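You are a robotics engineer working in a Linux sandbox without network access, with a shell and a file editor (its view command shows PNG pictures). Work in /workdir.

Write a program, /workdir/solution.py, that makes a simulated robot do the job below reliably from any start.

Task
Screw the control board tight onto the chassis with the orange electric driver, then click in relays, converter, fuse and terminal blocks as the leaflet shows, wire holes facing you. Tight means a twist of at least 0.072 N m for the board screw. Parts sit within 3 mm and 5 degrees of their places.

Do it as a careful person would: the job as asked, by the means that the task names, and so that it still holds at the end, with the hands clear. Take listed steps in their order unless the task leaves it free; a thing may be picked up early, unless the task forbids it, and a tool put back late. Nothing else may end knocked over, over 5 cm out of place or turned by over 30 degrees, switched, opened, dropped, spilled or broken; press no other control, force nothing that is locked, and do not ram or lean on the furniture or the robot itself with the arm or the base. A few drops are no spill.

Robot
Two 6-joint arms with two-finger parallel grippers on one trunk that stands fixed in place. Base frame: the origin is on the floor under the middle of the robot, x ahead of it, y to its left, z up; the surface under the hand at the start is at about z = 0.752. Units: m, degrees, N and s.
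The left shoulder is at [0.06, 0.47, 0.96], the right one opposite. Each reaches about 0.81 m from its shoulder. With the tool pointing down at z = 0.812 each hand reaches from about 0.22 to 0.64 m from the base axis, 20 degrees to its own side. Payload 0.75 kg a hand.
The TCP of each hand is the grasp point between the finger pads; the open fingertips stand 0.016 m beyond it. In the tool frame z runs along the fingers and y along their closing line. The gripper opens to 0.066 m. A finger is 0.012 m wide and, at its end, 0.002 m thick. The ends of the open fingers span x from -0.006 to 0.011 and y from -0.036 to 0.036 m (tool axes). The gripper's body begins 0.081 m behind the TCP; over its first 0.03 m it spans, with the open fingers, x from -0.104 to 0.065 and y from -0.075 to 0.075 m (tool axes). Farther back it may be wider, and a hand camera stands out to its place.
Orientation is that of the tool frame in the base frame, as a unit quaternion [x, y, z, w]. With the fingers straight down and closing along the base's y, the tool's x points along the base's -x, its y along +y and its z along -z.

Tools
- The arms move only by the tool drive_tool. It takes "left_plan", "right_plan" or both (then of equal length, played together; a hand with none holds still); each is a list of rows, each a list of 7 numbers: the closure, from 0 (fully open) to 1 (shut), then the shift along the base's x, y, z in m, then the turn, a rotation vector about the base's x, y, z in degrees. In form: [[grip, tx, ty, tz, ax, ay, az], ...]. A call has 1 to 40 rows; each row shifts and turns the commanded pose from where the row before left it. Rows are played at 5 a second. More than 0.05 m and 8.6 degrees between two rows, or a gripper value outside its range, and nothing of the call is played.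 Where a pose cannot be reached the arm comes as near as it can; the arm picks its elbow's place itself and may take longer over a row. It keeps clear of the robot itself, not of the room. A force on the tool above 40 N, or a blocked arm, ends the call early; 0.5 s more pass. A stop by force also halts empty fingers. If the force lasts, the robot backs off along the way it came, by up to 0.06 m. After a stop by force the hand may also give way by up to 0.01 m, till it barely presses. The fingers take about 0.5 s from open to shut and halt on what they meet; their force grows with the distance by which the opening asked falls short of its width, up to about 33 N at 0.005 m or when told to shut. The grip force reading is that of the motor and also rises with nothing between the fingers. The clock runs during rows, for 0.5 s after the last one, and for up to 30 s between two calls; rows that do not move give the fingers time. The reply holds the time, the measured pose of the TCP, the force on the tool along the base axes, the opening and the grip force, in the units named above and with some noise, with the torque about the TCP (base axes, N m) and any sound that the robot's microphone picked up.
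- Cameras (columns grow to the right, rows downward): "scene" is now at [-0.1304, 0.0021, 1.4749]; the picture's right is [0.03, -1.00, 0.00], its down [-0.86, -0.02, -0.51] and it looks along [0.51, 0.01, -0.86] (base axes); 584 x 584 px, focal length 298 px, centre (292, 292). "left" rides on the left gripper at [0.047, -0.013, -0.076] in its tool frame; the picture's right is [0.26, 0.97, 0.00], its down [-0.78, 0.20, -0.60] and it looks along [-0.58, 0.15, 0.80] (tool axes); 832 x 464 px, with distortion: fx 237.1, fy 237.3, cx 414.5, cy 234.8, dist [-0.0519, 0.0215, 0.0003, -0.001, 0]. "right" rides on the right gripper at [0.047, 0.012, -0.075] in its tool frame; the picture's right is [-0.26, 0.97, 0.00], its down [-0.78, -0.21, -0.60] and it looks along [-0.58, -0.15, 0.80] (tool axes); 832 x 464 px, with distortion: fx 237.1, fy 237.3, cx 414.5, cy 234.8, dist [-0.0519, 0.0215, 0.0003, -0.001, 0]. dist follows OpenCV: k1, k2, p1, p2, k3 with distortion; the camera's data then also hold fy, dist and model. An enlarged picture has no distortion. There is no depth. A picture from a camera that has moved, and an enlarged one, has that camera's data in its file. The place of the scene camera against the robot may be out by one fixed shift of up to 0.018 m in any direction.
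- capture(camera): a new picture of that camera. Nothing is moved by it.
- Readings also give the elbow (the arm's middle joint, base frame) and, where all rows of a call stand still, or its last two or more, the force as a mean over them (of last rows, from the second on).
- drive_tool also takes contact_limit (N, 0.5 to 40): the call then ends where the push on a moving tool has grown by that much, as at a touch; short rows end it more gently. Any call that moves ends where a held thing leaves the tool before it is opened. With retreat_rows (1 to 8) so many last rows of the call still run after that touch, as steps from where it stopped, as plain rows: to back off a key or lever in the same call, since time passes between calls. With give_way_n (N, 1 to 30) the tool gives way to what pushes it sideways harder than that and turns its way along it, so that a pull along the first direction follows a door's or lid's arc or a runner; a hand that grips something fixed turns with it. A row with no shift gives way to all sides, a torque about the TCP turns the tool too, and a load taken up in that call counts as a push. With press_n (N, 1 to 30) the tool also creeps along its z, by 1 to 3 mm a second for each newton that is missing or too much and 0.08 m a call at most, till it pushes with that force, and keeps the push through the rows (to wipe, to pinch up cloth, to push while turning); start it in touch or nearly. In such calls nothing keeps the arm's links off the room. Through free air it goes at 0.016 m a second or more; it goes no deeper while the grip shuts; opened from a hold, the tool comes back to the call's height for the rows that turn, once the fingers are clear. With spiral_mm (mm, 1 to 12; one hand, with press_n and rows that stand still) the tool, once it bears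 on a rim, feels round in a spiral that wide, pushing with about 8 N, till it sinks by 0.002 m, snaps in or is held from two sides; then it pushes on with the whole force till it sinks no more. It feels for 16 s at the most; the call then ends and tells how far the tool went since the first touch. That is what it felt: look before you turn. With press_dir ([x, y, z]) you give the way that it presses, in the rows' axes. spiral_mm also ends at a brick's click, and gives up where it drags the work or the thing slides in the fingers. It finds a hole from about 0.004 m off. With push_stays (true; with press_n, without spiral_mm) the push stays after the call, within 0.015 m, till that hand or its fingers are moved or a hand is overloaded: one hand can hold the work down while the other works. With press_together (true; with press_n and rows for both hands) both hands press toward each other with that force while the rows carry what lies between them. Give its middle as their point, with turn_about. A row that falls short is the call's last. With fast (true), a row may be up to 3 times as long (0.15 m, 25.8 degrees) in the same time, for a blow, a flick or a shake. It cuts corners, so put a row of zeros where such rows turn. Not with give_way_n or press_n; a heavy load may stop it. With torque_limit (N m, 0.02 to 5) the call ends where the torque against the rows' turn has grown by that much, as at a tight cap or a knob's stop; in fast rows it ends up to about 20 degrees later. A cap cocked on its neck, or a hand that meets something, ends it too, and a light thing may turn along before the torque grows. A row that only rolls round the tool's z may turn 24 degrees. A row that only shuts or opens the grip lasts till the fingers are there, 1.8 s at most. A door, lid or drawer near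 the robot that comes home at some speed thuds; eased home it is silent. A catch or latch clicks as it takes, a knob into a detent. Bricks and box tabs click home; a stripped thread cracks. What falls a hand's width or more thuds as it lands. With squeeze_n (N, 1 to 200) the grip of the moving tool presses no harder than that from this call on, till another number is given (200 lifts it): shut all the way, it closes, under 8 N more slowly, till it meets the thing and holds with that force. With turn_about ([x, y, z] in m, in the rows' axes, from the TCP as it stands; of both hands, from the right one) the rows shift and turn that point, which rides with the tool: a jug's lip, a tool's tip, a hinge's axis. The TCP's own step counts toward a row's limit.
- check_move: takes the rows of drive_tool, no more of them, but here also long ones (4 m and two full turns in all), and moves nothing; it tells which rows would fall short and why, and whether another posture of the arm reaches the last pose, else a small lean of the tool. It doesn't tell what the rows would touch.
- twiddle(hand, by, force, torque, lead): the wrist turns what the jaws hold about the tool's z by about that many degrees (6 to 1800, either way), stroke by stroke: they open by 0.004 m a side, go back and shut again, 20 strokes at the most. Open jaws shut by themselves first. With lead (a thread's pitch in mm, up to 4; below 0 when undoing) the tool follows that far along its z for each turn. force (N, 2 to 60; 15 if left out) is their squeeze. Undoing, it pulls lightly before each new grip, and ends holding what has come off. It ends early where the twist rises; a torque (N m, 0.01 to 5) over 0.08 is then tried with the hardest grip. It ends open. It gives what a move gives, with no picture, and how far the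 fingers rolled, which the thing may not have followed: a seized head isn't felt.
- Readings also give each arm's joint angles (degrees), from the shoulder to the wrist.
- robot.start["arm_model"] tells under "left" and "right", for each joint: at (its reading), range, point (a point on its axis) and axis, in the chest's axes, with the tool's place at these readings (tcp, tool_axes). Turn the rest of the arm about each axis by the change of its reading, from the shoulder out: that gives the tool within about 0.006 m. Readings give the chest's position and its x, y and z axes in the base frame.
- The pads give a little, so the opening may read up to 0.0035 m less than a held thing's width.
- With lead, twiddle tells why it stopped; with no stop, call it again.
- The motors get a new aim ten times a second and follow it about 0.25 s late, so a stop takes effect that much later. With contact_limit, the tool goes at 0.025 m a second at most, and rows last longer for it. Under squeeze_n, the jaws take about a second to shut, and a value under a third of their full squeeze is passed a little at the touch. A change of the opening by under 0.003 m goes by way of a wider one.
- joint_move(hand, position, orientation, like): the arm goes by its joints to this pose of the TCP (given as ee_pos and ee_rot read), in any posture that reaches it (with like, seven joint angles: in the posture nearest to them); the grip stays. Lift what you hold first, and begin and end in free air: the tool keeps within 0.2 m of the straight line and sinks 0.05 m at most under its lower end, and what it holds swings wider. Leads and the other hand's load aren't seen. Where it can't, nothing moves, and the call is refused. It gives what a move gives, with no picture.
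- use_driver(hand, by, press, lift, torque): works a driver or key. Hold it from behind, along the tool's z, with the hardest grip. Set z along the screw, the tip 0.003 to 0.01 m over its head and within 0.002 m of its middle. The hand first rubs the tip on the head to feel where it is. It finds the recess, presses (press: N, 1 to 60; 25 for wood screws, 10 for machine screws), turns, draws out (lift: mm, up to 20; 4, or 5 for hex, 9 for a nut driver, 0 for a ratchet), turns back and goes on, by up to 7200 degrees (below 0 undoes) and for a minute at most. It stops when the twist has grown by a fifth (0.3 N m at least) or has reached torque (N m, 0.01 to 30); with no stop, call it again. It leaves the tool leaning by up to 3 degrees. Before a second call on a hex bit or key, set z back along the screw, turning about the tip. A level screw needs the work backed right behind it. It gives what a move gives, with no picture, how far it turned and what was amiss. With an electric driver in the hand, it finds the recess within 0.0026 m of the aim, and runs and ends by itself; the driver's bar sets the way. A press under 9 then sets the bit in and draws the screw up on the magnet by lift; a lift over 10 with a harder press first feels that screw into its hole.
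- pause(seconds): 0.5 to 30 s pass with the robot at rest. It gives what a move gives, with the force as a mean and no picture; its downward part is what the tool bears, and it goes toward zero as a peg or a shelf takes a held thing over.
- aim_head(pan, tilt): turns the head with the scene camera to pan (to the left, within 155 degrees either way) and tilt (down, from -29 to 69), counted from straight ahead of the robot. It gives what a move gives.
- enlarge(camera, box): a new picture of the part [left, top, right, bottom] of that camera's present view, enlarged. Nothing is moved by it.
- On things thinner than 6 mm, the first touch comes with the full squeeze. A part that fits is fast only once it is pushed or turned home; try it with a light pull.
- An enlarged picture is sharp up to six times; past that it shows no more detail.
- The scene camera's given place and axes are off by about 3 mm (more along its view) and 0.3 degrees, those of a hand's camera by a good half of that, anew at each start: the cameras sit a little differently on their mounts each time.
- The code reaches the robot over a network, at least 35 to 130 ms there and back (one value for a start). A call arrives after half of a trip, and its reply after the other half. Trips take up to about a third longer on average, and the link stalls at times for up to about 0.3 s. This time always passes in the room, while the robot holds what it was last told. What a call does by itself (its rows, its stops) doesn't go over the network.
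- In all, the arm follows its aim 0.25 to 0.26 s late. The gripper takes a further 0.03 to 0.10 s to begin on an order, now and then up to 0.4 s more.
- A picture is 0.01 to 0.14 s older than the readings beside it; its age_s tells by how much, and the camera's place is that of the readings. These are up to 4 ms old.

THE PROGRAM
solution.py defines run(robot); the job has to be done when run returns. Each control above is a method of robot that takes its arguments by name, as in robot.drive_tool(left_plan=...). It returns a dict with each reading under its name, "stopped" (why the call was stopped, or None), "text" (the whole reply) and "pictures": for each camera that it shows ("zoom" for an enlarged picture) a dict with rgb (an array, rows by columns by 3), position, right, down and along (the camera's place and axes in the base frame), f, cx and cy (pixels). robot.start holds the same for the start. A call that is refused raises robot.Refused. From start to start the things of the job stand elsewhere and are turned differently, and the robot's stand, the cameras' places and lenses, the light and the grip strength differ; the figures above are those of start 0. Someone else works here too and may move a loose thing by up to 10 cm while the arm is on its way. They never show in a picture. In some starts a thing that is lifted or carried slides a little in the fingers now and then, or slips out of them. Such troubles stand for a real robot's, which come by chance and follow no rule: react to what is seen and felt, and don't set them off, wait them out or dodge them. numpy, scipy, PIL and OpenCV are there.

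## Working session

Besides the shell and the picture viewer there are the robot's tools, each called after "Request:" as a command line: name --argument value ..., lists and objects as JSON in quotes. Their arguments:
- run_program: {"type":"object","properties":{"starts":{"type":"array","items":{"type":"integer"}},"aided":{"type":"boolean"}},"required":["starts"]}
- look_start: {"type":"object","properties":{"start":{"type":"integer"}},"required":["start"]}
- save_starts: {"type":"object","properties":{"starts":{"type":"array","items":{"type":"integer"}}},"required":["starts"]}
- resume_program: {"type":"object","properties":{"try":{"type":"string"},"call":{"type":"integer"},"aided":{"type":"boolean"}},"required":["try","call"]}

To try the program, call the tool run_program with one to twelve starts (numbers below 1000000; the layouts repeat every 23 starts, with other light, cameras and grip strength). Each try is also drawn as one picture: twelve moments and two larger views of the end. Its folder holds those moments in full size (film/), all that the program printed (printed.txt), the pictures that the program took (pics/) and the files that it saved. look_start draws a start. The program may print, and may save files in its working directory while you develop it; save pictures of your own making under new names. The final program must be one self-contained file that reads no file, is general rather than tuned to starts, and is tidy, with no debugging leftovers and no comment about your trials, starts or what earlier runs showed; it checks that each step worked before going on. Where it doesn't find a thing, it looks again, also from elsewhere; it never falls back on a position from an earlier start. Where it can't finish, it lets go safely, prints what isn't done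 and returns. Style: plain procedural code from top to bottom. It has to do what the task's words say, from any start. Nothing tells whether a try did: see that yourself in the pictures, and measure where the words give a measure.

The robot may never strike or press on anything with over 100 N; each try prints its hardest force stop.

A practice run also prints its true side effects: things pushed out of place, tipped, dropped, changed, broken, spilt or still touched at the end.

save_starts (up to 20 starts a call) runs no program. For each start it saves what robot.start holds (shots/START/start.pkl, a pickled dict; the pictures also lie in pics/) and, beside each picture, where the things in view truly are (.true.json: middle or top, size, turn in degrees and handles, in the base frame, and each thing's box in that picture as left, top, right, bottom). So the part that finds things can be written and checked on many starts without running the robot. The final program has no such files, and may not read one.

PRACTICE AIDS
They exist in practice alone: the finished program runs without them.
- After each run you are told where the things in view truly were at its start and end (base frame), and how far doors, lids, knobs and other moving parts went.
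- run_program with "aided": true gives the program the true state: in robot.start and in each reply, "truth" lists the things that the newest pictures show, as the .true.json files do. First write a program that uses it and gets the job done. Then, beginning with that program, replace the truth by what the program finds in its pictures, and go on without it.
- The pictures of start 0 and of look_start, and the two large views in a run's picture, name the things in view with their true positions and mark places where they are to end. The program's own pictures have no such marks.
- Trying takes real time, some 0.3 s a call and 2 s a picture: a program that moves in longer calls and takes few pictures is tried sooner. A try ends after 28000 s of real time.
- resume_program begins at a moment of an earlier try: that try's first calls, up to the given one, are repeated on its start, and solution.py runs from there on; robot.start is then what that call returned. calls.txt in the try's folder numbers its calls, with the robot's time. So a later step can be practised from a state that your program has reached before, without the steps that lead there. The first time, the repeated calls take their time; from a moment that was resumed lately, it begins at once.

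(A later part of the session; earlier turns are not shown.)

View /workdir/view/a.jpg

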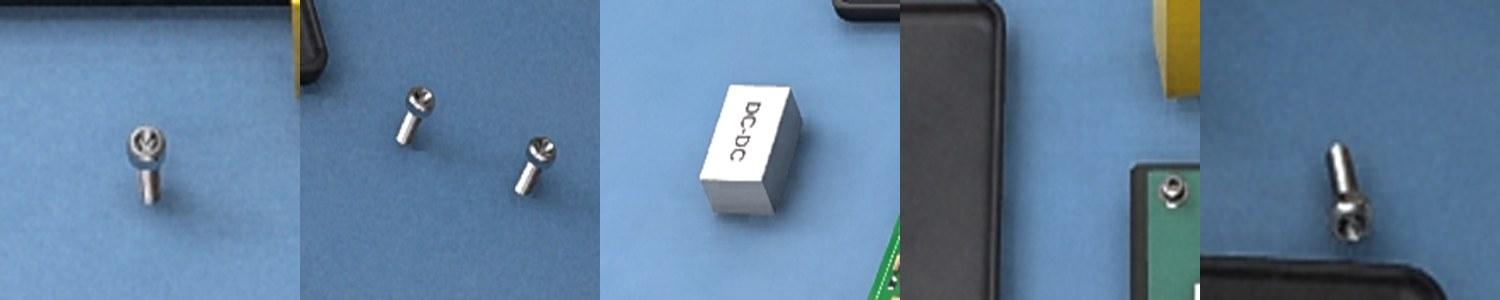

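```bash
cd /workdir && ls src dev && wc -l src/*.py && cat src/a_geo.py src/b_arm.py
```

```text
dev:
all.py
ba.py
ba2.py
base.py
e1.py
e10.py
e11.py
e12.py
e13.py
e2.py
e3.py
e4.py
e5.py
e6.py
e7.py
e8.py
e9.py
env.py
errm.py
fing.py
fits.pkl
fits2.pkl
hooks.py
hooks0.py
kin.py
merits.sh
models0.py
mont.py
plot.py
rec.py
tfind.py
util.py
x.py

src:
a_geo.py
b_arm.py
c_vis.py
d_models.py
e_look.py
f_move.py
g_find.py
z_run.py
   82 src/a_geo.py
  132 src/b_arm.py
  263 src/c_vis.py
  141 src/d_models.py
  192 src/e_look.py
  233 src/f_move.py
  246 src/g_find.py
   18 src/z_run.py
 1307 total
import cv2
import numpy as np
from scipy.spatial.transform import Rotation

cv2.setNumThreads(1)

MM = 0.001
X, Y, Z = np.eye(3)


# ------------------------------------------------------------------ poses (4 x 4 matrices)

def turn(axis, degrees):
    """Rotation matrix about a unit axis."""
    x, y, z = axis
    k = np.array([[0, -z, y], [z, 0, -x], [-y, x, 0]])
    a = np.radians(degrees)
    return np.eye(3) + np.sin(a) * k + (1 - np.cos(a)) * (k @ k)


def pose(position=(0, 0, 0), rotation=None):
    out = np.eye(4)
    out[:3, 3] = position
    if rotation is not None:
        out[:3, :3] = rotation
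    return out


def inverse(frame):
    return pose(-frame[:3, :3].T @ frame[:3, 3], frame[:3, :3].T)


def carry(frame, points):
    return np.asarray(points) @ frame[:3, :3].T + frame[:3, 3]


def shifted(frame, by):
    return pose(frame[:3, 3] + by, frame[:3, :3])


def nudged(frame, twist, centre=None):
    """The frame shifted by twist[:3] and turned by twist[3:] (radians) about centre."""
    centre = frame[:3, 3] if centre is None else centre
    rotation = cv2.Rodrigues(np.array(twist[3:], float))[0]
    return pose(rotation @ (frame[:3, 3] - centre) + centre + twist[:3], rotation @ frame[:3, :3])


def twist_between(start, end, centre=None):
    """The twist with which nudged() takes start to end."""
    centre = start[:3, 3] if centre is None else centre
    change = end @ inverse(start)
    return np.r_[carry(change, centre) - centre, Rotation.from_matrix(change[:3, :3]).as_rotvec()]


def norm(vectors):
    return np.linalg.norm(vectors, axis=-1)


def unit(vectors):
    return vectors / np.maximum(norm(vectors), 1e-12)[..., None]


def wrap(degrees, period=360):
    return (degrees + period / 2) % period - period / 2


def yaw_of(frame):
    return np.degrees(np.arctan2(frame[1, 0] - frame[0, 1], frame[0, 0] + frame[1, 1]))


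def lean_of(frame):
    return np.degrees(np.arccos(np.clip(frame[2, 2], -1, 1)))


def upright(position, yaw):
    return pose(position, turn(Z, yaw))


def spread(mm, degrees):
    """Six standard deviations of a pose; each argument is one number or three."""
    return np.r_[np.ones(3) * mm * MM, np.ones(3) * np.radians(degrees)]


# ------------------------------------------------------------------ the arms
# Joint vectors are in degrees: heading, shoulder, elbow, forearm roll, wrist pitch, wrist roll.

UPPER_ARM, FOREARM, HAND = np.array([0.06, 0, 0.3]), 0.3, 0.19975
JOINT_LOW = np.array([-170, -60, 17, -170, -100, -172])
JOINT_HIGH = np.array([170, 69, 165, 170, 123, 172])
JOINT_SPARE = np.array([3, 2, 6, 5, 4, 5])
JOINT_STIFFNESS = np.radians([60, 300, 230, 80, 120, 20])       # N m for each degree
# How a hand truly lies against its readings: base twist, joint offsets, sag under gravity, tool twist.
ERROR_SIGMA = np.r_[spread(9, 0.4), np.radians([0.6, 1, 1, 2, 2, 3]), np.radians([1, 1.5, 0.6, 0.6]), spread(3, 0.7)]


def new_arm(name, side, start):
    return {"name": name, "side": side, "signs": np.array([-side, 1, 1, -side, 1, -side]),
            "shoulder": np.round(np.add(start["chest position"], start["arm_model"][name]["point"][1]), 3),
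            "error": np.zeros(len(ERROR_SIGMA)), "doubt": np.diag(ERROR_SIGMA ** 2), "rest": np.eye(4),
            "bias": np.zeros((2, 6)), "aim": None, "in step": False, "grip": 0.0, "load": None, "gains": None}


def chain(arm, q):
    """The tool frame, the six joint axes and a point on each of them."""
    waist = turn(Z, q[0])
    fore = waist @ turn(Y, q[1] + q[2])
    rolled = fore @ turn(Z, q[3])
    tool = rolled @ turn(Y, q[4]) @ turn(Z, q[5])
    elbow = arm["shoulder"] + waist @ turn(Y, q[1]) @ UPPER_ARM
    wrist = elbow + fore[:, 2] * FOREARM
    axes = np.array([Z, waist[:, 1], waist[:, 1], fore[:, 2], rolled[:, 1], tool[:, 2]])
    points = np.array([arm["shoulder"], arm["shoulder"], elbow, wrist, wrist, wrist])
    return pose(wrist + tool[:, 2] * HAND, tool), axes, points


def jacobian(arm, q, point=None):
    """Twist of a point on the hand for each radian of each joint."""
    tool, axes, points = chain(arm, q)
    return np.c_[np.cross(axes, (tool[:3, 3] if point is None else point) - points), axes].T


def gravity_levers(arm, q):
    """A measure of the arm's own weight on each joint."""
    tool, axes, points = chain(arm, q)
    elbow, wrist = points[2], points[3]
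    levers = wrist + 0.09 * tool[:3, 2] - points
    levers[:3] += 0.8 * ((elbow + wrist) / 2 - points[:3])
    levers[1] += 0.6 * (elbow - points[1])
    return (levers[:, 0] * axes[:, 1] - levers[:, 1] * axes[:, 0]) * [0, 1, 1, 10, 10, 0]


def bent(arm, q):
    error = arm["error"]
    return np.degrees(error[6:12] + np.r_[0, error[12:16], 0] * gravity_levers(arm, q))


def error_frames(arm):
    error = arm["error"]
    return nudged(np.eye(4), error[:6], arm["shoulder"]), nudged(np.eye(4), error[16:]) @ arm["rest"]


def hand_frame(arm, q=None):
    """Where the fingers truly are at these joint readings."""
    q = arm["q"] if q is None else q
    base, tool = error_frames(arm)
    return base @ chain(arm, q + bent(arm, q))[0] @ tool


def ideal_joints(arm, tool, near):
    wrist = tool[:3, 3] - tool[:3, 2] * HAND - arm["shoulder"]
    upper = norm(UPPER_ARM)
    fold = (wrist @ wrist - upper ** 2 - FOREARM ** 2) / (2 * upper * FOREARM)
    if abs(fold) > 1:
        return None
    fold, crook = np.arccos(fold), np.arctan2(UPPER_ARM[0], UPPER_ARM[2])
    rise = np.arctan2(norm(wrist[:2]), wrist[2]) - np.arctan2(FOREARM * np.sin(fold), upper + FOREARM * np.cos(fold))
    q = np.degrees([np.arctan2(wrist[1], wrist[0]), rise - crook, fold + crook])
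    m = (turn(Z, q[0]) @ turn(Y, q[1] + q[2])).T @ tool[:3, :3]
    end = np.degrees([np.arctan2(m[1, 2], m[0, 2]), np.arccos(np.clip(m[2, 2], -1, 1)), np.arctan2(m[2, 1], -m[2, 0])])
    flipped = wrap(end * [1, -1, 1] + [180, 0, 180])
    roll = 0 if near is None else near[3]
    return np.r_[q, end if abs(end[0] - roll) <= abs(flipped[0] - roll) else flipped]


def joints_for(arm, frame, near=None, spare=0):
    """The joint readings at which the fingers are truly at frame, or None if out of reach; spare (0 to 1) keeps
    some of each joint's range in hand."""
    base, tool = error_frames(arm)
    q = ideal_joints(arm, inverse(base) @ frame @ inverse(tool), near)
    if q is None:
        return None
    q = q - bent(arm, q - bent(arm, q))
    return q if np.all(np.minimum(q - JOINT_LOW, JOINT_HIGH - q) > spare * JOINT_SPARE) else None


def error_slope(arm):
    """The hand's twist for a change of each number of the arm's error."""
    frame, moves = hand_frame(arm), jacobian(arm, arm["q"])
    base = np.eye(6)
    base[:3, 3:] = np.cross(np.eye(3), frame[:3, 3] - arm["shoulder"]).T
    return np.hstack([base, moves, (moves * gravity_levers(arm, arm["q"]))[:, 1:5], np.kron(np.eye(2), frame[:3, :3])])


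def learn_error(arm, seen, covariance):
    """Kalman update of the arm's error from one sighting of its true hand frame."""
    frame, slope = hand_frame(arm) @ inverse(arm["rest"]), error_slope(arm)
    miss = twist_between(frame, seen)
    scatter = np.diag(spread(0.5, 0.15) ** 2)
    total = slope @ arm["doubt"] @ slope.T + 4 * covariance + scatter
    if miss @ np.linalg.solve(total, miss) > 60:
        return False
    gain = arm["doubt"] @ slope.T @ np.linalg.inv(total)
    arm["error"] = arm["error"] + gain @ miss
    arm["doubt"] = arm["doubt"] - gain @ slope @ arm["doubt"]
    rest = scatter @ np.linalg.solve(total, miss)
    arm["rest"] = inverse(frame) @ nudged(frame, rest)
    return True


def sharpen_joints(arm, q, tool):
    """Joint readings and the tool's reading are both rounded; together they tell more."""
    grain = spread(0.1, 0.035)
    rows = np.vstack([jacobian(arm, q) / grain[:, None], np.eye(6) / np.radians(0.05)])
    miss = np.r_[twist_between(chain(arm, q)[0], tool) / grain, np.zeros(6)]
    return q + np.degrees(np.linalg.lstsq(rows, miss, rcond=None)[0])


def take_readings(job, reply):
    for arm in job["arms"]:
        name = arm["name"]
        tool = pose(reply[name + "_ee_pos"], Rotation.from_quat(reply[name + "_ee_rot"]).as_matrix())
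        arm["q"] = sharpen_joints(arm, np.delete(reply[name + "_joint angles"], 2) * arm["signs"], tool)
        arm["opening"], arm["force"] = reply[name + "_opening"], np.array(reply[name + "_contact_force"])
    return reply
```

```bash
cd /workdir && cat src/c_vis.py
```

```text
# ------------------------------------------------------------------ fitting edge models to pictures
# An edge model is an array with one row for each sample point on an edge of a thing.

AT, ALONG, INWARD, FACE_A, FACE_B, TONE = (slice(i, i + 3) for i in range(0, 18, 3))
LIGHT, CREASE, SPAN = 18, 19, 20


def tone(rgb):
    """Brightness and two opponent colours, on a logarithmic scale."""
    mix = np.array([[1 / 3, 1 / 3, 1 / 3], [0.707, -0.707, 0], [0.408, 0.408, -0.816]], np.float32)
    return np.log(np.asarray(rgb, np.float32) + 14) @ mix.T


def edge_rows(points, along, inward, face_a, face_b, colour, length, crease=0):
    rows = np.zeros((len(points), 21))
    rows[:, AT], rows[:, ALONG], rows[:, INWARD] = points, along, inward
    rows[:, FACE_A], rows[:, FACE_B] = face_a, face_b
    rows[:, TONE], rows[:, LIGHT] = tone(COLOURS[colour][0]), COLOURS[colour][1]
    rows[:, CREASE], rows[:, SPAN] = crease, length / max(len(points), 1)
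    return rows


def line_edge(start, end, inward, face_a, face_b, colour, count, crease=0):
    start, end = np.asarray(start, float), np.asarray(end, float)
    points = start + np.outer((np.arange(count) + 0.75) / (count + 0.5), end - start)
    return edge_rows(points, unit(end - start), inward, face_a, face_b, colour, norm(end - start), crease)


def rectangle_edges(centre, size, colour, count, inside=1, axes=(X, Y, Z)):
    """A flat rectangle of that colour; with inside -1, a window in that colour."""
    rows = []
    for i in (0, 1):
        for side in (-1, 1):
            middle, half = centre + side * axes[i] * size[i] / 2, axes[1 - i] * size[1 - i] / 2
            rows.append(line_edge(middle - half, middle + half, -side * inside * axes[i],
                                  axes[2], axes[2], colour, count))
    return np.vstack(rows)


def circle_edges(centre, radius, colour, count, inside=1):
    angles = np.arange(count) * 2 * np.pi / count
    outward = np.c_[np.cos(angles), np.sin(angles), np.zeros(count)]
    return edge_rows(centre + radius * outward, np.cross(Z, outward), -inside * outward, Z, Z, colour,
                     2 * np.pi * radius)


def box_edges(foot, size, colour, count, crease=0):
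    """The twelve edges of a box that stands with the middle of its bottom at foot."""
    axes, rows = np.eye(3), []
    for i, j, k in ((0, 1, 2), (1, 2, 0), (2, 0, 1)):
        for a in (-1, 1):
            for b in (-1, 1):
                middle = foot + (Z * size[2] + a * axes[i] * size[i] + b * axes[j] * size[j]) / 2
                half = axes[k] * size[k] / 2
                rows.append(line_edge(middle - half, middle + half, -a * axes[i] - b * axes[j], a * axes[i],
                                      b * axes[j], colour, np.resize(count, 3)[k], crease))
    return np.vstack(rows)


def turned_edges(profile, colour, count, flat=0.0, sides=24):
    """The outline of a body turned from (radius, height) pairs; flat draws it out to a rounded square."""
    angles = (np.arange(2 * sides) + 1) * np.pi / sides
    around = np.c_[np.cos(angles), np.sin(angles), 0 * angles]
    outward, before, after = around[::2], np.roll(around[1::2], 1, 0), around[1::2]
    profile = np.asarray(profile) * MM
    slopes = unit(np.diff(profile, axis=0))
    rings = [np.sign(outward) * flat + outward * r + Z * z for r, z in profile]
    rows = []
    for i, (dr, dz) in enumerate(slopes):
        normal = outward * dz - Z * dr
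        length = norm(profile[i + 1] - profile[i])
        steps = round(count * length / np.ptp(profile[:, 1])) if abs(dz) > 0.1 else 0
        for share in (np.arange(steps) + 0.5) / max(steps, 1):
            rows.append(edge_rows(rings[i] * (1 - share) + rings[i + 1] * share, outward * dr + Z * dz, -normal,
                                  before * dz - Z * dr, after * dz - Z * dr, colour, sides * length / steps))
        if i:
            below = outward * slopes[i - 1, 1] - Z * slopes[i - 1, 0]
            rows.append(edge_rows(rings[i], np.cross(Z, outward), -normal - below, normal, below, colour,
                                  2 * np.pi * profile[i, 0]))
            for way in (X, Y, -X, -Y) if flat else ():
                a, b = way * dz - Z * dr, way * slopes[i - 1, 1] - Z * slopes[i - 1, 0]
                middle, half = way * (flat + profile[i, 0]) + Z * profile[i, 1], np.cross(Z, way) * flat
                rows.append(line_edge(middle - half, middle + half, -a - b, a, b, colour, count // 3))
    return np.vstack(rows)


def moved_edges(edges, frame):
    edges = edges.copy()
    edges[:, AT] = carry(frame, edges[:, AT])
    for columns in (ALONG, INWARD, FACE_A, FACE_B):
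        edges[:, columns] = edges[:, columns] @ frame[:3, :3].T
    return edges


def solid(foot, size, frame=None):
    """A box as its centre frame and half sizes; foot is the middle of its bottom."""
    centre = pose(np.asarray(foot, float) + Z * size[2] / 2)
    return (centre if frame is None else frame @ centre), np.asarray(size, float) / 2


def placed(solids, frame):
    return [(frame @ centre, half) for centre, half in solids]


def project(picture, points):
    local = (np.asarray(points) - picture["frame"][:3, 3]) @ picture["frame"][:3, :3]
    return local[..., :2] / np.maximum(local[..., 2:], 1e-3) * picture["f"] + picture["centre"]


def rays(picture, pixels):
    flat = (np.asarray(pixels, float) - picture["centre"]) / picture["f"]
    return unit(np.concatenate([flat, np.ones_like(flat[..., :1])], -1) @ picture["frame"][:3, :3].T)


def on_level(picture, pixels, height):
    """Where the pixels' rays meet a level plane."""
    eye, way = picture["frame"][:3, 3], rays(picture, pixels)
    return eye + way * ((height - eye[2]) / np.minimum(way[..., 2:], -1e-3))


def sample(image, pixels):
    flat = np.asarray(pixels, np.float32).reshape(-1, 2)
    padded = np.resize(flat, (-(-len(flat) // 1024), 1024, 2))
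    values = cv2.remap(image, padded, None, cv2.INTER_LINEAR, borderMode=cv2.BORDER_CONSTANT)
    return values.reshape((-1,) + image.shape[2:])[:len(flat)].reshape(np.shape(pixels)[:-1] + image.shape[2:])


def packed(solids):
    return np.reshape([centre for centre, _ in solids], (-1, 4, 4)), np.reshape([half for _, half in solids], (-1, 3))


def hidden(eye, points, solids):
    """Which points have one of the solids between them and the eye."""
    if not len(points):
        return np.zeros(0, bool)
    centres, halves = packed(solids)
    middle = points.mean(0)
    near = norm(np.cross(centres[:, :3, 3] - middle, unit(eye - middle))) < norm(halves) + norm(points - middle).max()
    centres, halves = centres[near], halves[near, None]
    start = (points - centres[:, None, :3, 3]) @ centres[:, :3, :3]
    way = (eye - points) @ centres[:, :3, :3] + 1e-12
    a, b = (-halves - start) / way, (halves - start) / way
    enter = np.maximum(np.minimum(a, b).max(-1), 0)
    return ((np.minimum(np.maximum(a, b).min(-1), 1) - enter) * norm(way) > 0.3 * MM).any(0)


def visible_edges(picture, model, frame, blockers=()):
    """The model's samples that the picture shows, their outward normals in it, and which are creases."""
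    edges, eye = model["edges"], picture["frame"][:3, 3]
    view = unit(carry(inverse(frame), eye) - edges[:, AT])
    a, b = (view * edges[:, FACE_A]).sum(1), (view * edges[:, FACE_B]).sum(1)
    flat = (edges[:, FACE_A] == edges[:, FACE_B]).all(1)
    crease = ~flat & (np.minimum(a, b) > 0.2) & (edges[:, CREASE] > 0)
    points = carry(frame, edges[:, AT])
    pixels = project(picture, points)
    along = (project(picture, carry(frame, edges[:, AT] + 1e-4 * edges[:, ALONG])) - pixels) / 1e-4
    apart = np.arange(len(edges)) * 0.618 % 1 < norm(along) * edges[:, SPAN] / 3.5
    facing = np.where(flat, a > 0.15, crease | (a * b < 0))
    keep = np.flatnonzero(facing & apart & (sample(picture["free"], pixels) > 250))
    keep = keep[~hidden(eye, points[keep], placed(model.get("solids", []), frame) + list(blockers))]
    edges, pixels, along = edges[keep], pixels[keep], unit(along[keep])
    inward = project(picture, carry(frame, edges[:, AT] + 1e-4 * edges[:, INWARD])) - pixels
    normals = along[:, ::-1] * [1, -1]
    return keep, normals * -np.sign((normals * inward).sum(1))[:, None], crease[keep]


def edge_strength(edges, inner, outer, backdrop):
    """How much nearer to an edge's own colour its inner side is than its outer side. Bare metal has no colour of its
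    own: there it counts how much more the inner side stands out from the backdrop."""
    scale = np.stack([edges[..., LIGHT], 1 + 0 * edges[..., LIGHT], 1 + 0 * edges[..., LIGHT]], -1)
    coloured = norm((outer - edges[..., TONE]) * scale) - norm((inner - edges[..., TONE]) * scale)
    return np.where(edges[..., LIGHT] > 0, coloured, norm(inner - backdrop) - norm(outer - backdrop))


def match_edges(picture, model, frame, reach, blockers=()):
    """For each visible sample, the nearest fitting edge within reach (pixels) along its normal."""
    keep, normals, crease = visible_edges(picture, model, frame, blockers)
    if not len(keep):
        return keep, np.zeros((0, 2)), normals, np.zeros(0)
    edges = model["edges"][keep]
    pixels = project(picture, carry(frame, edges[:, AT]))
    steps = np.arange(-reach - 4, reach + 4.1)
    line = pixels[:, None] + steps[:, None] * normals[:, None]
    sideways = normals[:, None, ::-1] * [1.2, -1.2]
    profile = sample(picture["rgb"], np.stack([line - sideways, line, line + sideways])).mean(0)
    tones = tone(profile)
    inner, outer = tones[:, 2:-6], tones[:, 6:-2]
    shade = np.abs(inner - outer)[..., 0] * np.exp(-(norm((outer - inner)[..., 1:]) / 0.3) ** 2)
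    strength = np.where(crease[:, None], shade, edge_strength(edges[:, None], inner, outer, tones[:, -1:]))
    slope = norm(profile[:, 2:] - profile[:, :-2])
    peak = (slope[:, 3:-3] >= slope[:, 2:-4]) & (slope[:, 3:-3] >= slope[:, 4:-2])
    score = np.tanh(strength / 0.35) * peak * np.exp(-0.5 * (steps[4:-4] / reach) ** 2)
    best, row = score.argmax(1), np.arange(len(keep))
    window = slope[row[:, None], best[:, None] + np.arange(1, 6)]
    window = np.clip(np.minimum(window, window[:, 2:3]) - 0.4 * window[:, 2:3], 1e-9, None)
    offset = steps[4:-4][best] + window @ np.arange(-2, 3) / window.sum(1)
    weight = np.clip((score[row, best] - 0.12) / 0.25, 0, 1)
    return keep, pixels + offset[:, None] * normals, normals, weight


def fit(pictures, model, frame, sigma, reaches=(10, 6, 4, 3), blockers=(), centre=None, prior=None):
    """Refine a thing's frame in one or more pictures; sigma tells how far it may lie from the prior."""
    prior = frame if prior is None else prior
    centre = prior[:3, 3] if centre is None else centre
    information = np.diag(sigma ** -2.0)
    for reach in reaches:
        matches = [match_edges(picture, model, frame, reach, blockers) for picture in pictures]
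        weight = np.concatenate([match[3] for match in matches])
        for cut in (reach, reach / 2, reach / 4):
            rows, misses = [], []
            for picture, (keep, found, normals, _) in zip(pictures, matches):
                points = carry(frame, model["edges"][keep, AT])
                local = carry(inverse(picture["frame"]), points)
                pull = np.c_[normals, -(normals * local[:, :2]).sum(1) / local[:, 2]] * picture["f"] / local[:, 2:]
                pull = pull @ picture["frame"][:3, :3].T
                rows.append(np.c_[pull, np.cross(points - centre, pull)])
                misses.append(((found - project(picture, points)) * normals).sum(1))
            rows, miss = np.vstack(rows), np.concatenate(misses)
            trust = weight / (1 + (miss / cut) ** 2) ** 2 / max(1, cut) ** 2
            total = rows.T @ (rows * trust[:, None]) + information
            pull = rows.T @ (trust * miss) - information @ twist_between(prior, frame, centre)
            frame = nudged(frame, np.linalg.solve(total, pull), centre)
    hits = int(((np.abs(miss) < 1.3) & (weight > 0.3)).sum())
    return {"frame": frame, "hits": hits, "shown": len(miss), "share": hits / max(len(miss), 1),
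            "covariance": np.linalg.inv(total)}


def rank_frames(picture, model, frames, blur, blockers=()):
    """A coarse score for each of many frames that all show the thing much as the first does."""
    keep, normals, crease = visible_edges(picture, model, frames[0], blockers)
    some = np.flatnonzero(~crease)[::max(1, len(keep) // 250)]
    if not len(some):
        return np.zeros(len(frames))
    edges, normals, frames = model["edges"][keep[some]], normals[some], np.asarray(frames)
    if ("soft", blur) not in picture:
        picture["soft", blur] = cv2.GaussianBlur(tone(picture["rgb"]), (0, 0), blur * 0.6)
    pixels = project(picture, edges[:, AT] @ frames[:, :3, :3].transpose(0, 2, 1) + frames[:, None, :3, 3])
    sides = [sample(picture["soft", blur], pixels + side * blur * normals) for side in (-1, 1, 2.5)]
    free = sample(picture["free"], pixels) > 250
    return (np.tanh(edge_strength(edges, *sides) / 0.35) * free).mean(1)


def search(pictures, model, frame, sigma, blockers=(), centre=None, tries=3):
    """Like fit, for a thing that may lie many pixels from where it is expected."""
    centre = frame[:3, 3] if centre is None else centre
    twists = np.vstack([np.zeros(6), np.random.default_rng(0).normal(size=(3000, 6)) * sigma * 1.2])
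    frames = np.tile(np.eye(4), (len(twists), 1, 1))
    frames[:, :3, :3] = Rotation.from_rotvec(twists[:, 3:]).as_matrix()
    frames[:, :3, 3] = centre + twists[:, :3]
    frames = frames @ shifted(frame, -centre)
    scores, widest = np.zeros(len(frames)), 2
    for picture in pictures:
        shown = model["edges"][visible_edges(picture, model, frame, blockers)[0][::5], AT]
        if len(shown):
            pixels = np.array([project(picture, carry(other, shown)) for other in frames[:20]])
            blur = int(np.clip(np.median(norm(pixels - pixels[0])) / 3.5, 2, 9))
            scores += rank_frames(picture, model, frames, blur, blockers)
            widest = max(widest, blur)
    reaches = (2 * widest + 2, widest + 4, widest + 2, 4, 3)
    fits = [fit(pictures, model, frames[i], sigma, reaches, blockers, centre, frame)
            for i in np.argsort(-scores)[:tries]]
    return max(fits, key=lambda found: found["hits"])
```

```bash
cd /workdir && cat src/d_models.py src/e_look.py
```

```text
# ------------------------------------------------------------------ what the things look like (sizes in mm)

# Colour under even light, and how much its brightness counts beside its hue.
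COLOURS = {"mat": ((95, 130, 168), 0.2), "board": ((28, 130, 58), 0.15), "white": ((230, 228, 226), 0.7),
           "black": ((24, 24, 25), 0.5), "teal": ((72, 117, 108), 0.3), "steel": ((118, 125, 142), 0.3),
           "yellow": ((210, 170, 32), 0.1), "green": ((62, 125, 52), 0.2), "grey": ((112, 114, 120), 0.3),
           "orange": ((190, 85, 26), 0.1), "blue": ((32, 68, 150), 0.2), "red": ((160, 28, 32), 0.1),
           "metal": ((150, 150, 152), 0), "tray": ((48, 47, 50), 0.4)}
MAT = 0.74

# Colour, size and socket height of the parts as they sit on the board: x away from the robot, y to its left.
PARTS = {"blue relay": ("blue", (28, 21, 35), 10), "yellow relay": ("yellow", (28, 21, 35), 10),
         "converter": ("white", (25, 40, 18), 8), "fuse": ("red", (12, 28, 26), 11),
         "green terminal block": ("green", (14, 40, 22), 9), "grey terminal block": ("grey", (14, 26, 22), 9),
         "orange terminal block": ("orange", (14, 20, 22), 9)}
# The leaflet's plan, in its order.
SOCKETS = [("blue relay", 48.3, 56.3), ("yellow relay", 48.3, 19), ("yellow relay", 48.3, -19),
           ("blue relay", 48.3, -56.3), ("converter", -1.8, 58.1), ("fuse", -1.8, -55.3),
           ("green terminal block", -57, 48), ("grey terminal block", -57, -6), ("orange terminal block", -57, -52.2)]
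SCREW_HOLES = [(63, -100), (-63, -100), (-63, 100), (63, 100)]
PINS = [(18, -100), (18, 100)]


def mm(*numbers):
    return np.array(numbers, float) * MM


def new_model(edges, solids, colour, middle, size, rests):
    """middle and size tell where the colour is; rests are the ways that it can lie: (turn, height of the middle
    over the ground, degrees round the vertical after which it looks the same)."""
    return {"edges": np.vstack(edges), "solids": solids, "colour": colour, "middle": mm(*middle), "size": size * MM,
            "rests": rests}


def board_model():
    edges, solids = [rectangle_edges(0 * Z, mm(150, 220), "board", 40)], [solid(mm(0, 0, -1.6), mm(150, 220, 1.6))]
    for x, y in SCREW_HOLES + PINS:
        edges += [circle_edges(mm(x, y, 0.1), 5.1 * MM, "white", 32),
                  circle_edges(mm(x, y, 0.1), 3 * MM, "white", 24, -1)]
    for kind, x, y in SOCKETS:
        colour, size, height = PARTS[kind]
        size = mm(size[0] + 4.6, size[1] + 4.6, height)
        edges.append(box_edges(mm(x, y, 0), size, colour if "terminal" in kind else "black", (8, 8, 2)))
        solids.append(solid(mm(x, y, 0), size))
    edges.append(rectangle_edges(mm(-2, 0, 28), mm(9.3, 34.4), "yellow", 6))
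    solids += [solid(mm(-2, 0, 0), mm(13, 34.4, 28)), solid(mm(-2, 0, 0), mm(27, 24, 22))]
    return new_model(edges, solids, "board", (0, 0, 0), 185, [(np.eye(3), 21.6, 360)])


def chassis_model():
    edges = [box_edges(mm(0, 0, -12), mm(228, 307, 12), "black", (30, 30, 0)),
             rectangle_edges(0 * Z, mm(220.6, 300.4), "teal", 30),
             box_edges(0 * Z, mm(170, 250, 11.8), "steel", (30, 30, 0))]
    solids = [solid(mm(0, 0, -12), mm(228, 307, 12))]
    for a in (1, -1):
        solids += [solid(mm(a * 83.8, 0, 0), mm(2.4, 250, 11.8)), solid(mm(0, a * 123.8, 0), mm(170, 2.4, 11.8))]
        for b in (1, -1):
            for foot, size in ((mm(a * 91.9, b * 90, 0), mm(11.3, 23.4, 6.6)),
                               (mm(a * 60, b * 131.8, 0), mm(23.4, 11.3, 6.6))):
                edges.append(box_edges(foot, size, "white", (4, 4, 0)))
    edges += [circle_edges(mm(x, y, 18.5), 2.16 * MM, "black", 12) for x, y in SCREW_HOLES]
    solids += [solid(mm(x, y, 0), mm(9, 9, 18.3)) for x, y in SCREW_HOLES]
    solids += [solid(mm(x, y, 0), mm(6, 6, 27)) for x, y in PINS]
    return new_model(edges, solids, "steel", (0, 0, 0), 220, [(np.eye(3), 12, 180)])


def box_model(colour, size, topples=False):
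    x, y, z = size
    rests = [(np.eye(3), z / 2, 180)] + topples * [(turn(Y, 90), x / 2, 180), (turn(X, 90), y / 2, 180)]
    return new_model([box_edges(0 * Z, mm(*size), colour, 10 if topples else 24, topples)], [solid(0 * Z, mm(*size))],
                     colour, (0, 0, z / 2), norm(size) * 0.7, rests)


def holder_model():
    """The driver stands in the hole at +y, a hand screwdriver in the other one."""
    model = box_model("black", (70, 190, 70))
    model["solids"].append(solid(mm(0, -43, 0), mm(36, 36, 198)))
    return model


def tray_model(x, y):
    solids = [solid(0 * Z, mm(x, y, 4))]
    for side in (-1, 1):
        solids += [solid(mm(side * (x - 4) / 2, 0, 0), mm(4, y, 9)), solid(mm(0, side * (y - 4) / 2, 0), mm(x, 4, 9))]
    return new_model([box_edges(0 * Z, mm(x, y, 9), "tray", (16, 30, 0))], solids, "tray", (0, 0, 4), (x + y) / 2,
                     [(np.eye(3), 4, 180)])


def leaflet_model():
    """A sheet that leans back from its lower edge."""
    up = turn(Y, 30) @ Z
    edges = [rectangle_edges(up * 0.1485 + Z * 0.006, mm(297, 420), "white", 40, axes=(up, Y, np.cross(up, Y)))]
    solids = [(pose(up * 0.1485 + mm(6, 0, 2), turn(Y, 30)), mm(6, 212, 152)), solid(mm(150, 0, 0), mm(80, 424, 190))]
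    return new_model(edges, solids, "white", (74, 0, 135), 380, [(np.eye(3), 135, 360)])


def screw_model():
    """The tip is the origin."""
    profile = [(0, 0), (2.1, 0), (2.45, 0.5), (2.45, 16), (4.5, 16), (4.5, 18.5), (3.2, 20), (0, 20)]
    solids = [solid(0 * Z, mm(3.4, 3.4, 16)), solid(mm(0, 0, 16), mm(6.4, 6.4, 3))]
    return new_model([turned_edges(profile, "metal", 30, sides=32)], solids, "metal", (0, 0, 12), 15,
                     [(np.eye(3), 12, 1), (turn(Y, 82), 4, 360)])


def driver_model():
    """The tip of the bit is the origin."""
    handle = [(0, 112), (0.1, 112), (3, 112.8), (5.2, 115), (6, 118), (6, 214), (5.2, 217), (3, 219.2), (0.1, 220),
              (0, 220)]
    bit = [(0, 0), (0.6, 0), (3, 5), (3, 84)]
    solids = [solid(0 * Z, mm(1, 1, 86)), solid(mm(0, 0, 86), mm(24, 24, 26)), solid(mm(-5, 0, 98.0), mm(51.1, 7.7, 8.3)),
              solid(mm(0, 0, 114), mm(38, 38, 104))]
    edges = [turned_edges(handle, "orange", 36, 15 * MM), turned_edges(bit, "black", 60),
             box_edges(mm(-22.0, 0, 98.0), mm(17.1, 7.7, 8.3), "red", 4),
             *(rectangle_edges(way * 21.1 * MM + Z * 0.158, mm(27, 64.5), "black", 10, axes=(X, Z, way)) for way in (Y, -Y))]
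    return new_model(edges, solids, "orange", (0, 0, 166), 75,
                     [(np.eye(3), 172, 360), (turn(X, 90), 21, 360), (turn(X, -90), 21, 360)])


def finger_outline(opening, back):
    """The four long edges of both fingers, at these distances from the tips: [finger, edge, distance, xyz]."""
    tips = np.array([[-1.4, -0.1, 15.7], [8.2, -0.1, 15.7], [-1.4, 2.8, 15.7], [8.2, 2.8, 15.7]]) * MM
    slopes = np.array([[-0.348, 0.095, -1], [0.28, 0.095, -1], [-0.3, 0.403, -1], [0.213, 0.403, -1]])
    finger = tips[:, None] + slopes[:, None] * np.asarray(back)[:, None] + Y * opening / 2
    return np.array([finger, finger * [1, -1, 1]])


def finger_model(opening):
    edges = []
    for finger in finger_outline(opening, mm(0, 32)):
        edges += [line_edge(*finger[0], X, -Z, -Z, "black", 16), line_edge(*finger[3], -X, -Z, -Z, "black", 16),
                  line_edge(finger[0, 0] + X * MM, finger[1, 0] - X * MM, -Z, -Z, -Z, "black", 6)]
    return {"edges": np.vstack(edges)}


# In the order in which they are looked for.
MODELS = {"chassis": chassis_model(), "holder": holder_model(), "driver": driver_model(), "leaflet": leaflet_model(),
          "board": board_model(), "relay tray": tray_model(121, 257), "terminal tray": tray_model(77, 228),
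          "screw plate": box_model("grey", (40, 130, 12)),
          **{kind: box_model(*PARTS[kind][:2], True) for kind in PARTS}, "screw": screw_model()}


# ------------------------------------------------------------------ taking pictures

def given_frame(shot):
    axes = np.c_[shot["right"], shot["down"], shot["along"]]
    return pose(shot["position"], Rotation.from_matrix(axes).as_matrix())


def as_picture(shot, frame, gains=1.0):
    free = np.zeros(shot["rgb"].shape[:2], np.uint8)
    free[4:-4, 4:-4] = 255
    return {"rgb": (shot["rgb"] * gains).astype(np.float32), "free": free, "frame": frame, "f": shot["f"],
            "centre": np.array([shot["cx"], shot["cy"]]) - 0.5}


def colour_distance(tones, colour):
    return norm((tones - tone(COLOURS[colour][0])) * np.float32([COLOURS[colour][1], 1, 1]))


def mat_gains(rgb):
    """The factors that give the bench's mat its proper colour, or None where too little of it shows."""
    pixels = rgb[::4, ::4].reshape(-1, 3).astype(np.float32)
    gains = np.ones(3)
    for limit in (0.3, 0.15):
        mat = colour_distance(tone(pixels * gains), "mat") < limit
        if mat.mean() < 0.04:
            return None
        gains = COLOURS["mat"][0] / np.median(pixels[mat], 0)
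    return gains


def zoom_box(view, points, focal):
    """The part of a camera's view that holds the points and is enlarged to this focal length at most."""
    whole = np.array(view["free"].shape[::-1])
    pixels = np.clip(project(view, points), 0, whole)
    size = whole * np.clip((np.ptp(pixels, axis=0) / whole).max(), max(view["f"] / focal, 1 / 6), 1)
    corner = np.clip((pixels.min(0) + pixels.max(0) - size) / 2, 0, whole - size)
    return np.r_[corner, corner + size].round(2).tolist()


def around(points, reach):
    """Points that lie this far from the given ones, to all six sides."""
    return (np.reshape(points, (-1, 1, 3)) + np.vstack([np.eye(3), -np.eye(3)]) * reach).reshape(-1, 3)


def corners(box):
    return carry(box[0], np.array([(a, b, c) for a in (-1, 1) for b in (-1, 1) for c in (-1, 1)]) * box[1])


def paint(mask, picture, points, value):
    """Fill the outline that the points have in the picture, if they lie before the camera."""
    if carry(inverse(picture["frame"]), points)[:, 2].min() > 2 * MM:
        pixels = np.clip(project(picture, points), -2e4, 2e4).round().astype(np.int32)
        cv2.fillConvexPoly(mask, cv2.convexHull(pixels), value)
    return mask


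def mask_arm(picture, arm):
    hand = hand_frame(arm)
    for finger in finger_outline(arm["opening"], mm(0, 80)):
        paint(picture["free"], picture, carry(hand, around(finger, 1.5 * MM)), 0)
    for box in placed(gripper_solids(arm), hand) + link_solids(arm, arm["q"]):
        paint(picture["free"], picture, corners(box), 0)


def scene_picture(job, points):
    view = job["scene"]
    shot = job["robot"].enlarge(camera="scene", box=zoom_box(view, points, 1800))["pictures"]["zoom"]
    picture = as_picture(shot, view["frame"], job["gains"])
    for arm in job["arms"]:
        mask_arm(picture, arm)
    return picture


def hand_picture(job, arm, points=None, focal=700):
    """A picture from a hand's camera, the whole view or the part round the points, with the fingers masked."""
    view = dict(arm["view"], frame=hand_frame(arm) @ arm["mount"])
    box = [0, 0, *view["free"].shape[::-1]] if points is None else zoom_box(view, points, focal)
    shot = job["robot"].enlarge(camera=arm["name"], box=box)["pictures"]["zoom"]
    arm["q"] = sharpen_joints(arm, arm["q"], given_frame(shot) @ inverse(arm["given mount"]))
    if arm["gains"] is None:
        arm["gains"] = mat_gains(shot["rgb"])
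    picture = as_picture(shot, hand_frame(arm) @ arm["mount"], 1.0 if arm["gains"] is None else arm["gains"])
    picture["whole"] = picture["free"].copy()
    for finger in finger_outline(arm["opening"], mm(0, 75)):
        paint(picture["free"], picture, carry(hand_frame(arm), around(finger, 1.2 * MM)), 0)
    mask_arm(picture, other_arm(job, arm))
    return picture


def standing(job, but=()):
    """The things whose places are known and that no hand holds."""
    out = [*but, *(arm["load"] for arm in job["arms"])]
    return [thing for thing in job["things"] if thing["frame"] is not None and not any(thing is o for o in out)]


def solids_of(things):
    return [box for thing in things for box in placed(thing["model"]["solids"], thing["frame"])]


def load_solids(arm, q=None):
    return placed(arm["load"]["model"]["solids"], hand_frame(arm, q) @ arm["hold"]) if arm["load"] else []


def gripper_solids(arm):
    """Camera, rail, bracket and motor in the tool frame."""
    return [solid(mm(52, -12.5 * arm["side"], -98), mm(28, 30, 33)), solid(mm(2, 0, -125), mm(64, 150, 44)),
            solid(mm(-66, 0, -135), mm(76, 50, 52)), solid(mm(0, 0, -215), mm(80, 80, 90))]


def finger_solids(opening):
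    solids = []
    for near, far in ((0, 10), (10, 24), (24, 45), (45, 70)):
        for finger in finger_outline(opening, mm(near, far)).reshape(2, -1, 3):
            low, high = finger.min(0) - Z * 0.027 * (far == 70), finger.max(0)
            solids.append((pose((low + high) / 2), (high - low) / 2))
    return solids


def link_solids(arm, q):
    points = chain(arm, q)[2]
    solids = []
    for start, end in ((points[1], points[2]), (points[2], points[3])):
        along, across = unit(end - start), turn(Z, q[0])[:, 1]
        solids.append((pose((start + end) / 2, np.c_[np.cross(across, along), across, along]), mm(40, 45, 175)))
    return solids


def arm_solids(arm, q=None):
    q = arm["q"] if q is None else q
    return placed(gripper_solids(arm) + finger_solids(arm["opening"]), hand_frame(arm, q)) + link_solids(arm, q)


def other_arm(job, arm):
    return job["arms"][arm is job["arms"][0]]


def hand_doubt(arm):
    """Standard deviations of the hand's true frame."""
    slope = error_slope(arm)
    return np.sqrt(np.diag(slope @ arm["doubt"] @ slope.T) + spread(0.7, 0.2) ** 2)


def landmarks(job, but=()):
    """The edges of all that stands on the bench, as one model."""
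    marks = [thing for thing in standing(job, but) if "edges" in thing["model"] and thing["kind"] != "screw"]
    return {"edges": np.vstack([moved_edges(thing["model"]["edges"], thing["frame"]) for thing in marks])}


def blockers_for(job, but=()):
    """All that may hide something from a camera."""
    solids = solids_of(standing(job, but))
    for arm in job["arms"]:
        solids += [] if any(arm["load"] is thing for thing in but) else load_solids(arm)
    return solids


def sight(job, arm):
    """Learn where the hand truly is from the known things in its camera; tells whether that worked."""
    picture = hand_picture(job, arm)
    hand, doubt = hand_frame(arm), hand_doubt(arm)
    world, blockers = landmarks(job), blockers_for(job)
    if doubt[3:].max() > np.radians(0.5):
        start = search([picture], world, np.eye(4), doubt, blockers, hand[:3, 3], 5)["frame"]
    else:
        start = fit([picture], world, np.eye(4), doubt, (8, 5), blockers, hand[:3, 3])["frame"]
    found = fit([picture], world, start, spread(10, 3), (4, 3), blockers, hand[:3, 3])
    good = found["hits"] > 40 and found["share"] > 0.5
    good = good and learn_error(arm, inverse(found["frame"]) @ hand, found["covariance"])
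    note("sight", arm["name"], found["hits"], found["share"], good, twist_between(hand, hand_frame(arm)) / spread(1, 1))  # DEV
    sketch(job, picture, world, found["frame"], blockers)  # DEV
    return good


def pin_down(job, picture, point):
    """Correct a picture's frame by the known things that it shows round a point."""
    found = fit([picture], landmarks(job), np.eye(4), spread(0.5, 0.1), (8, 5, 3, 3), blockers_for(job), point)
    note("pin", found["hits"], found["share"], twist_between(np.eye(4), found["frame"], point) / spread(1, 1))  # DEV
    if found["hits"] > 25 and found["share"] > 0.5:
        picture["frame"] = inverse(found["frame"]) @ picture["frame"]
    return picture


def learn_mount(arm, pictures):
    """Find where the camera truly sits on the hand from the fingers in its pictures."""
    views = [dict(picture, frame=arm["given mount"], free=picture["whole"]) for picture in pictures]
    found = fit(views, finger_model(arm["opening"]), np.eye(4), spread(1.5, 0.12), (14, 10, 8, 6, 4, 3))
    note("mount", arm["name"], found["hits"], found["share"], twist_between(np.eye(4), found["frame"]) / spread(1, 1))  # DEV
    if found["share"] > 0.4:
        arm["mount"] = inverse(found["frame"]) @ arm["given mount"]
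    return found["share"] > 0.4
```

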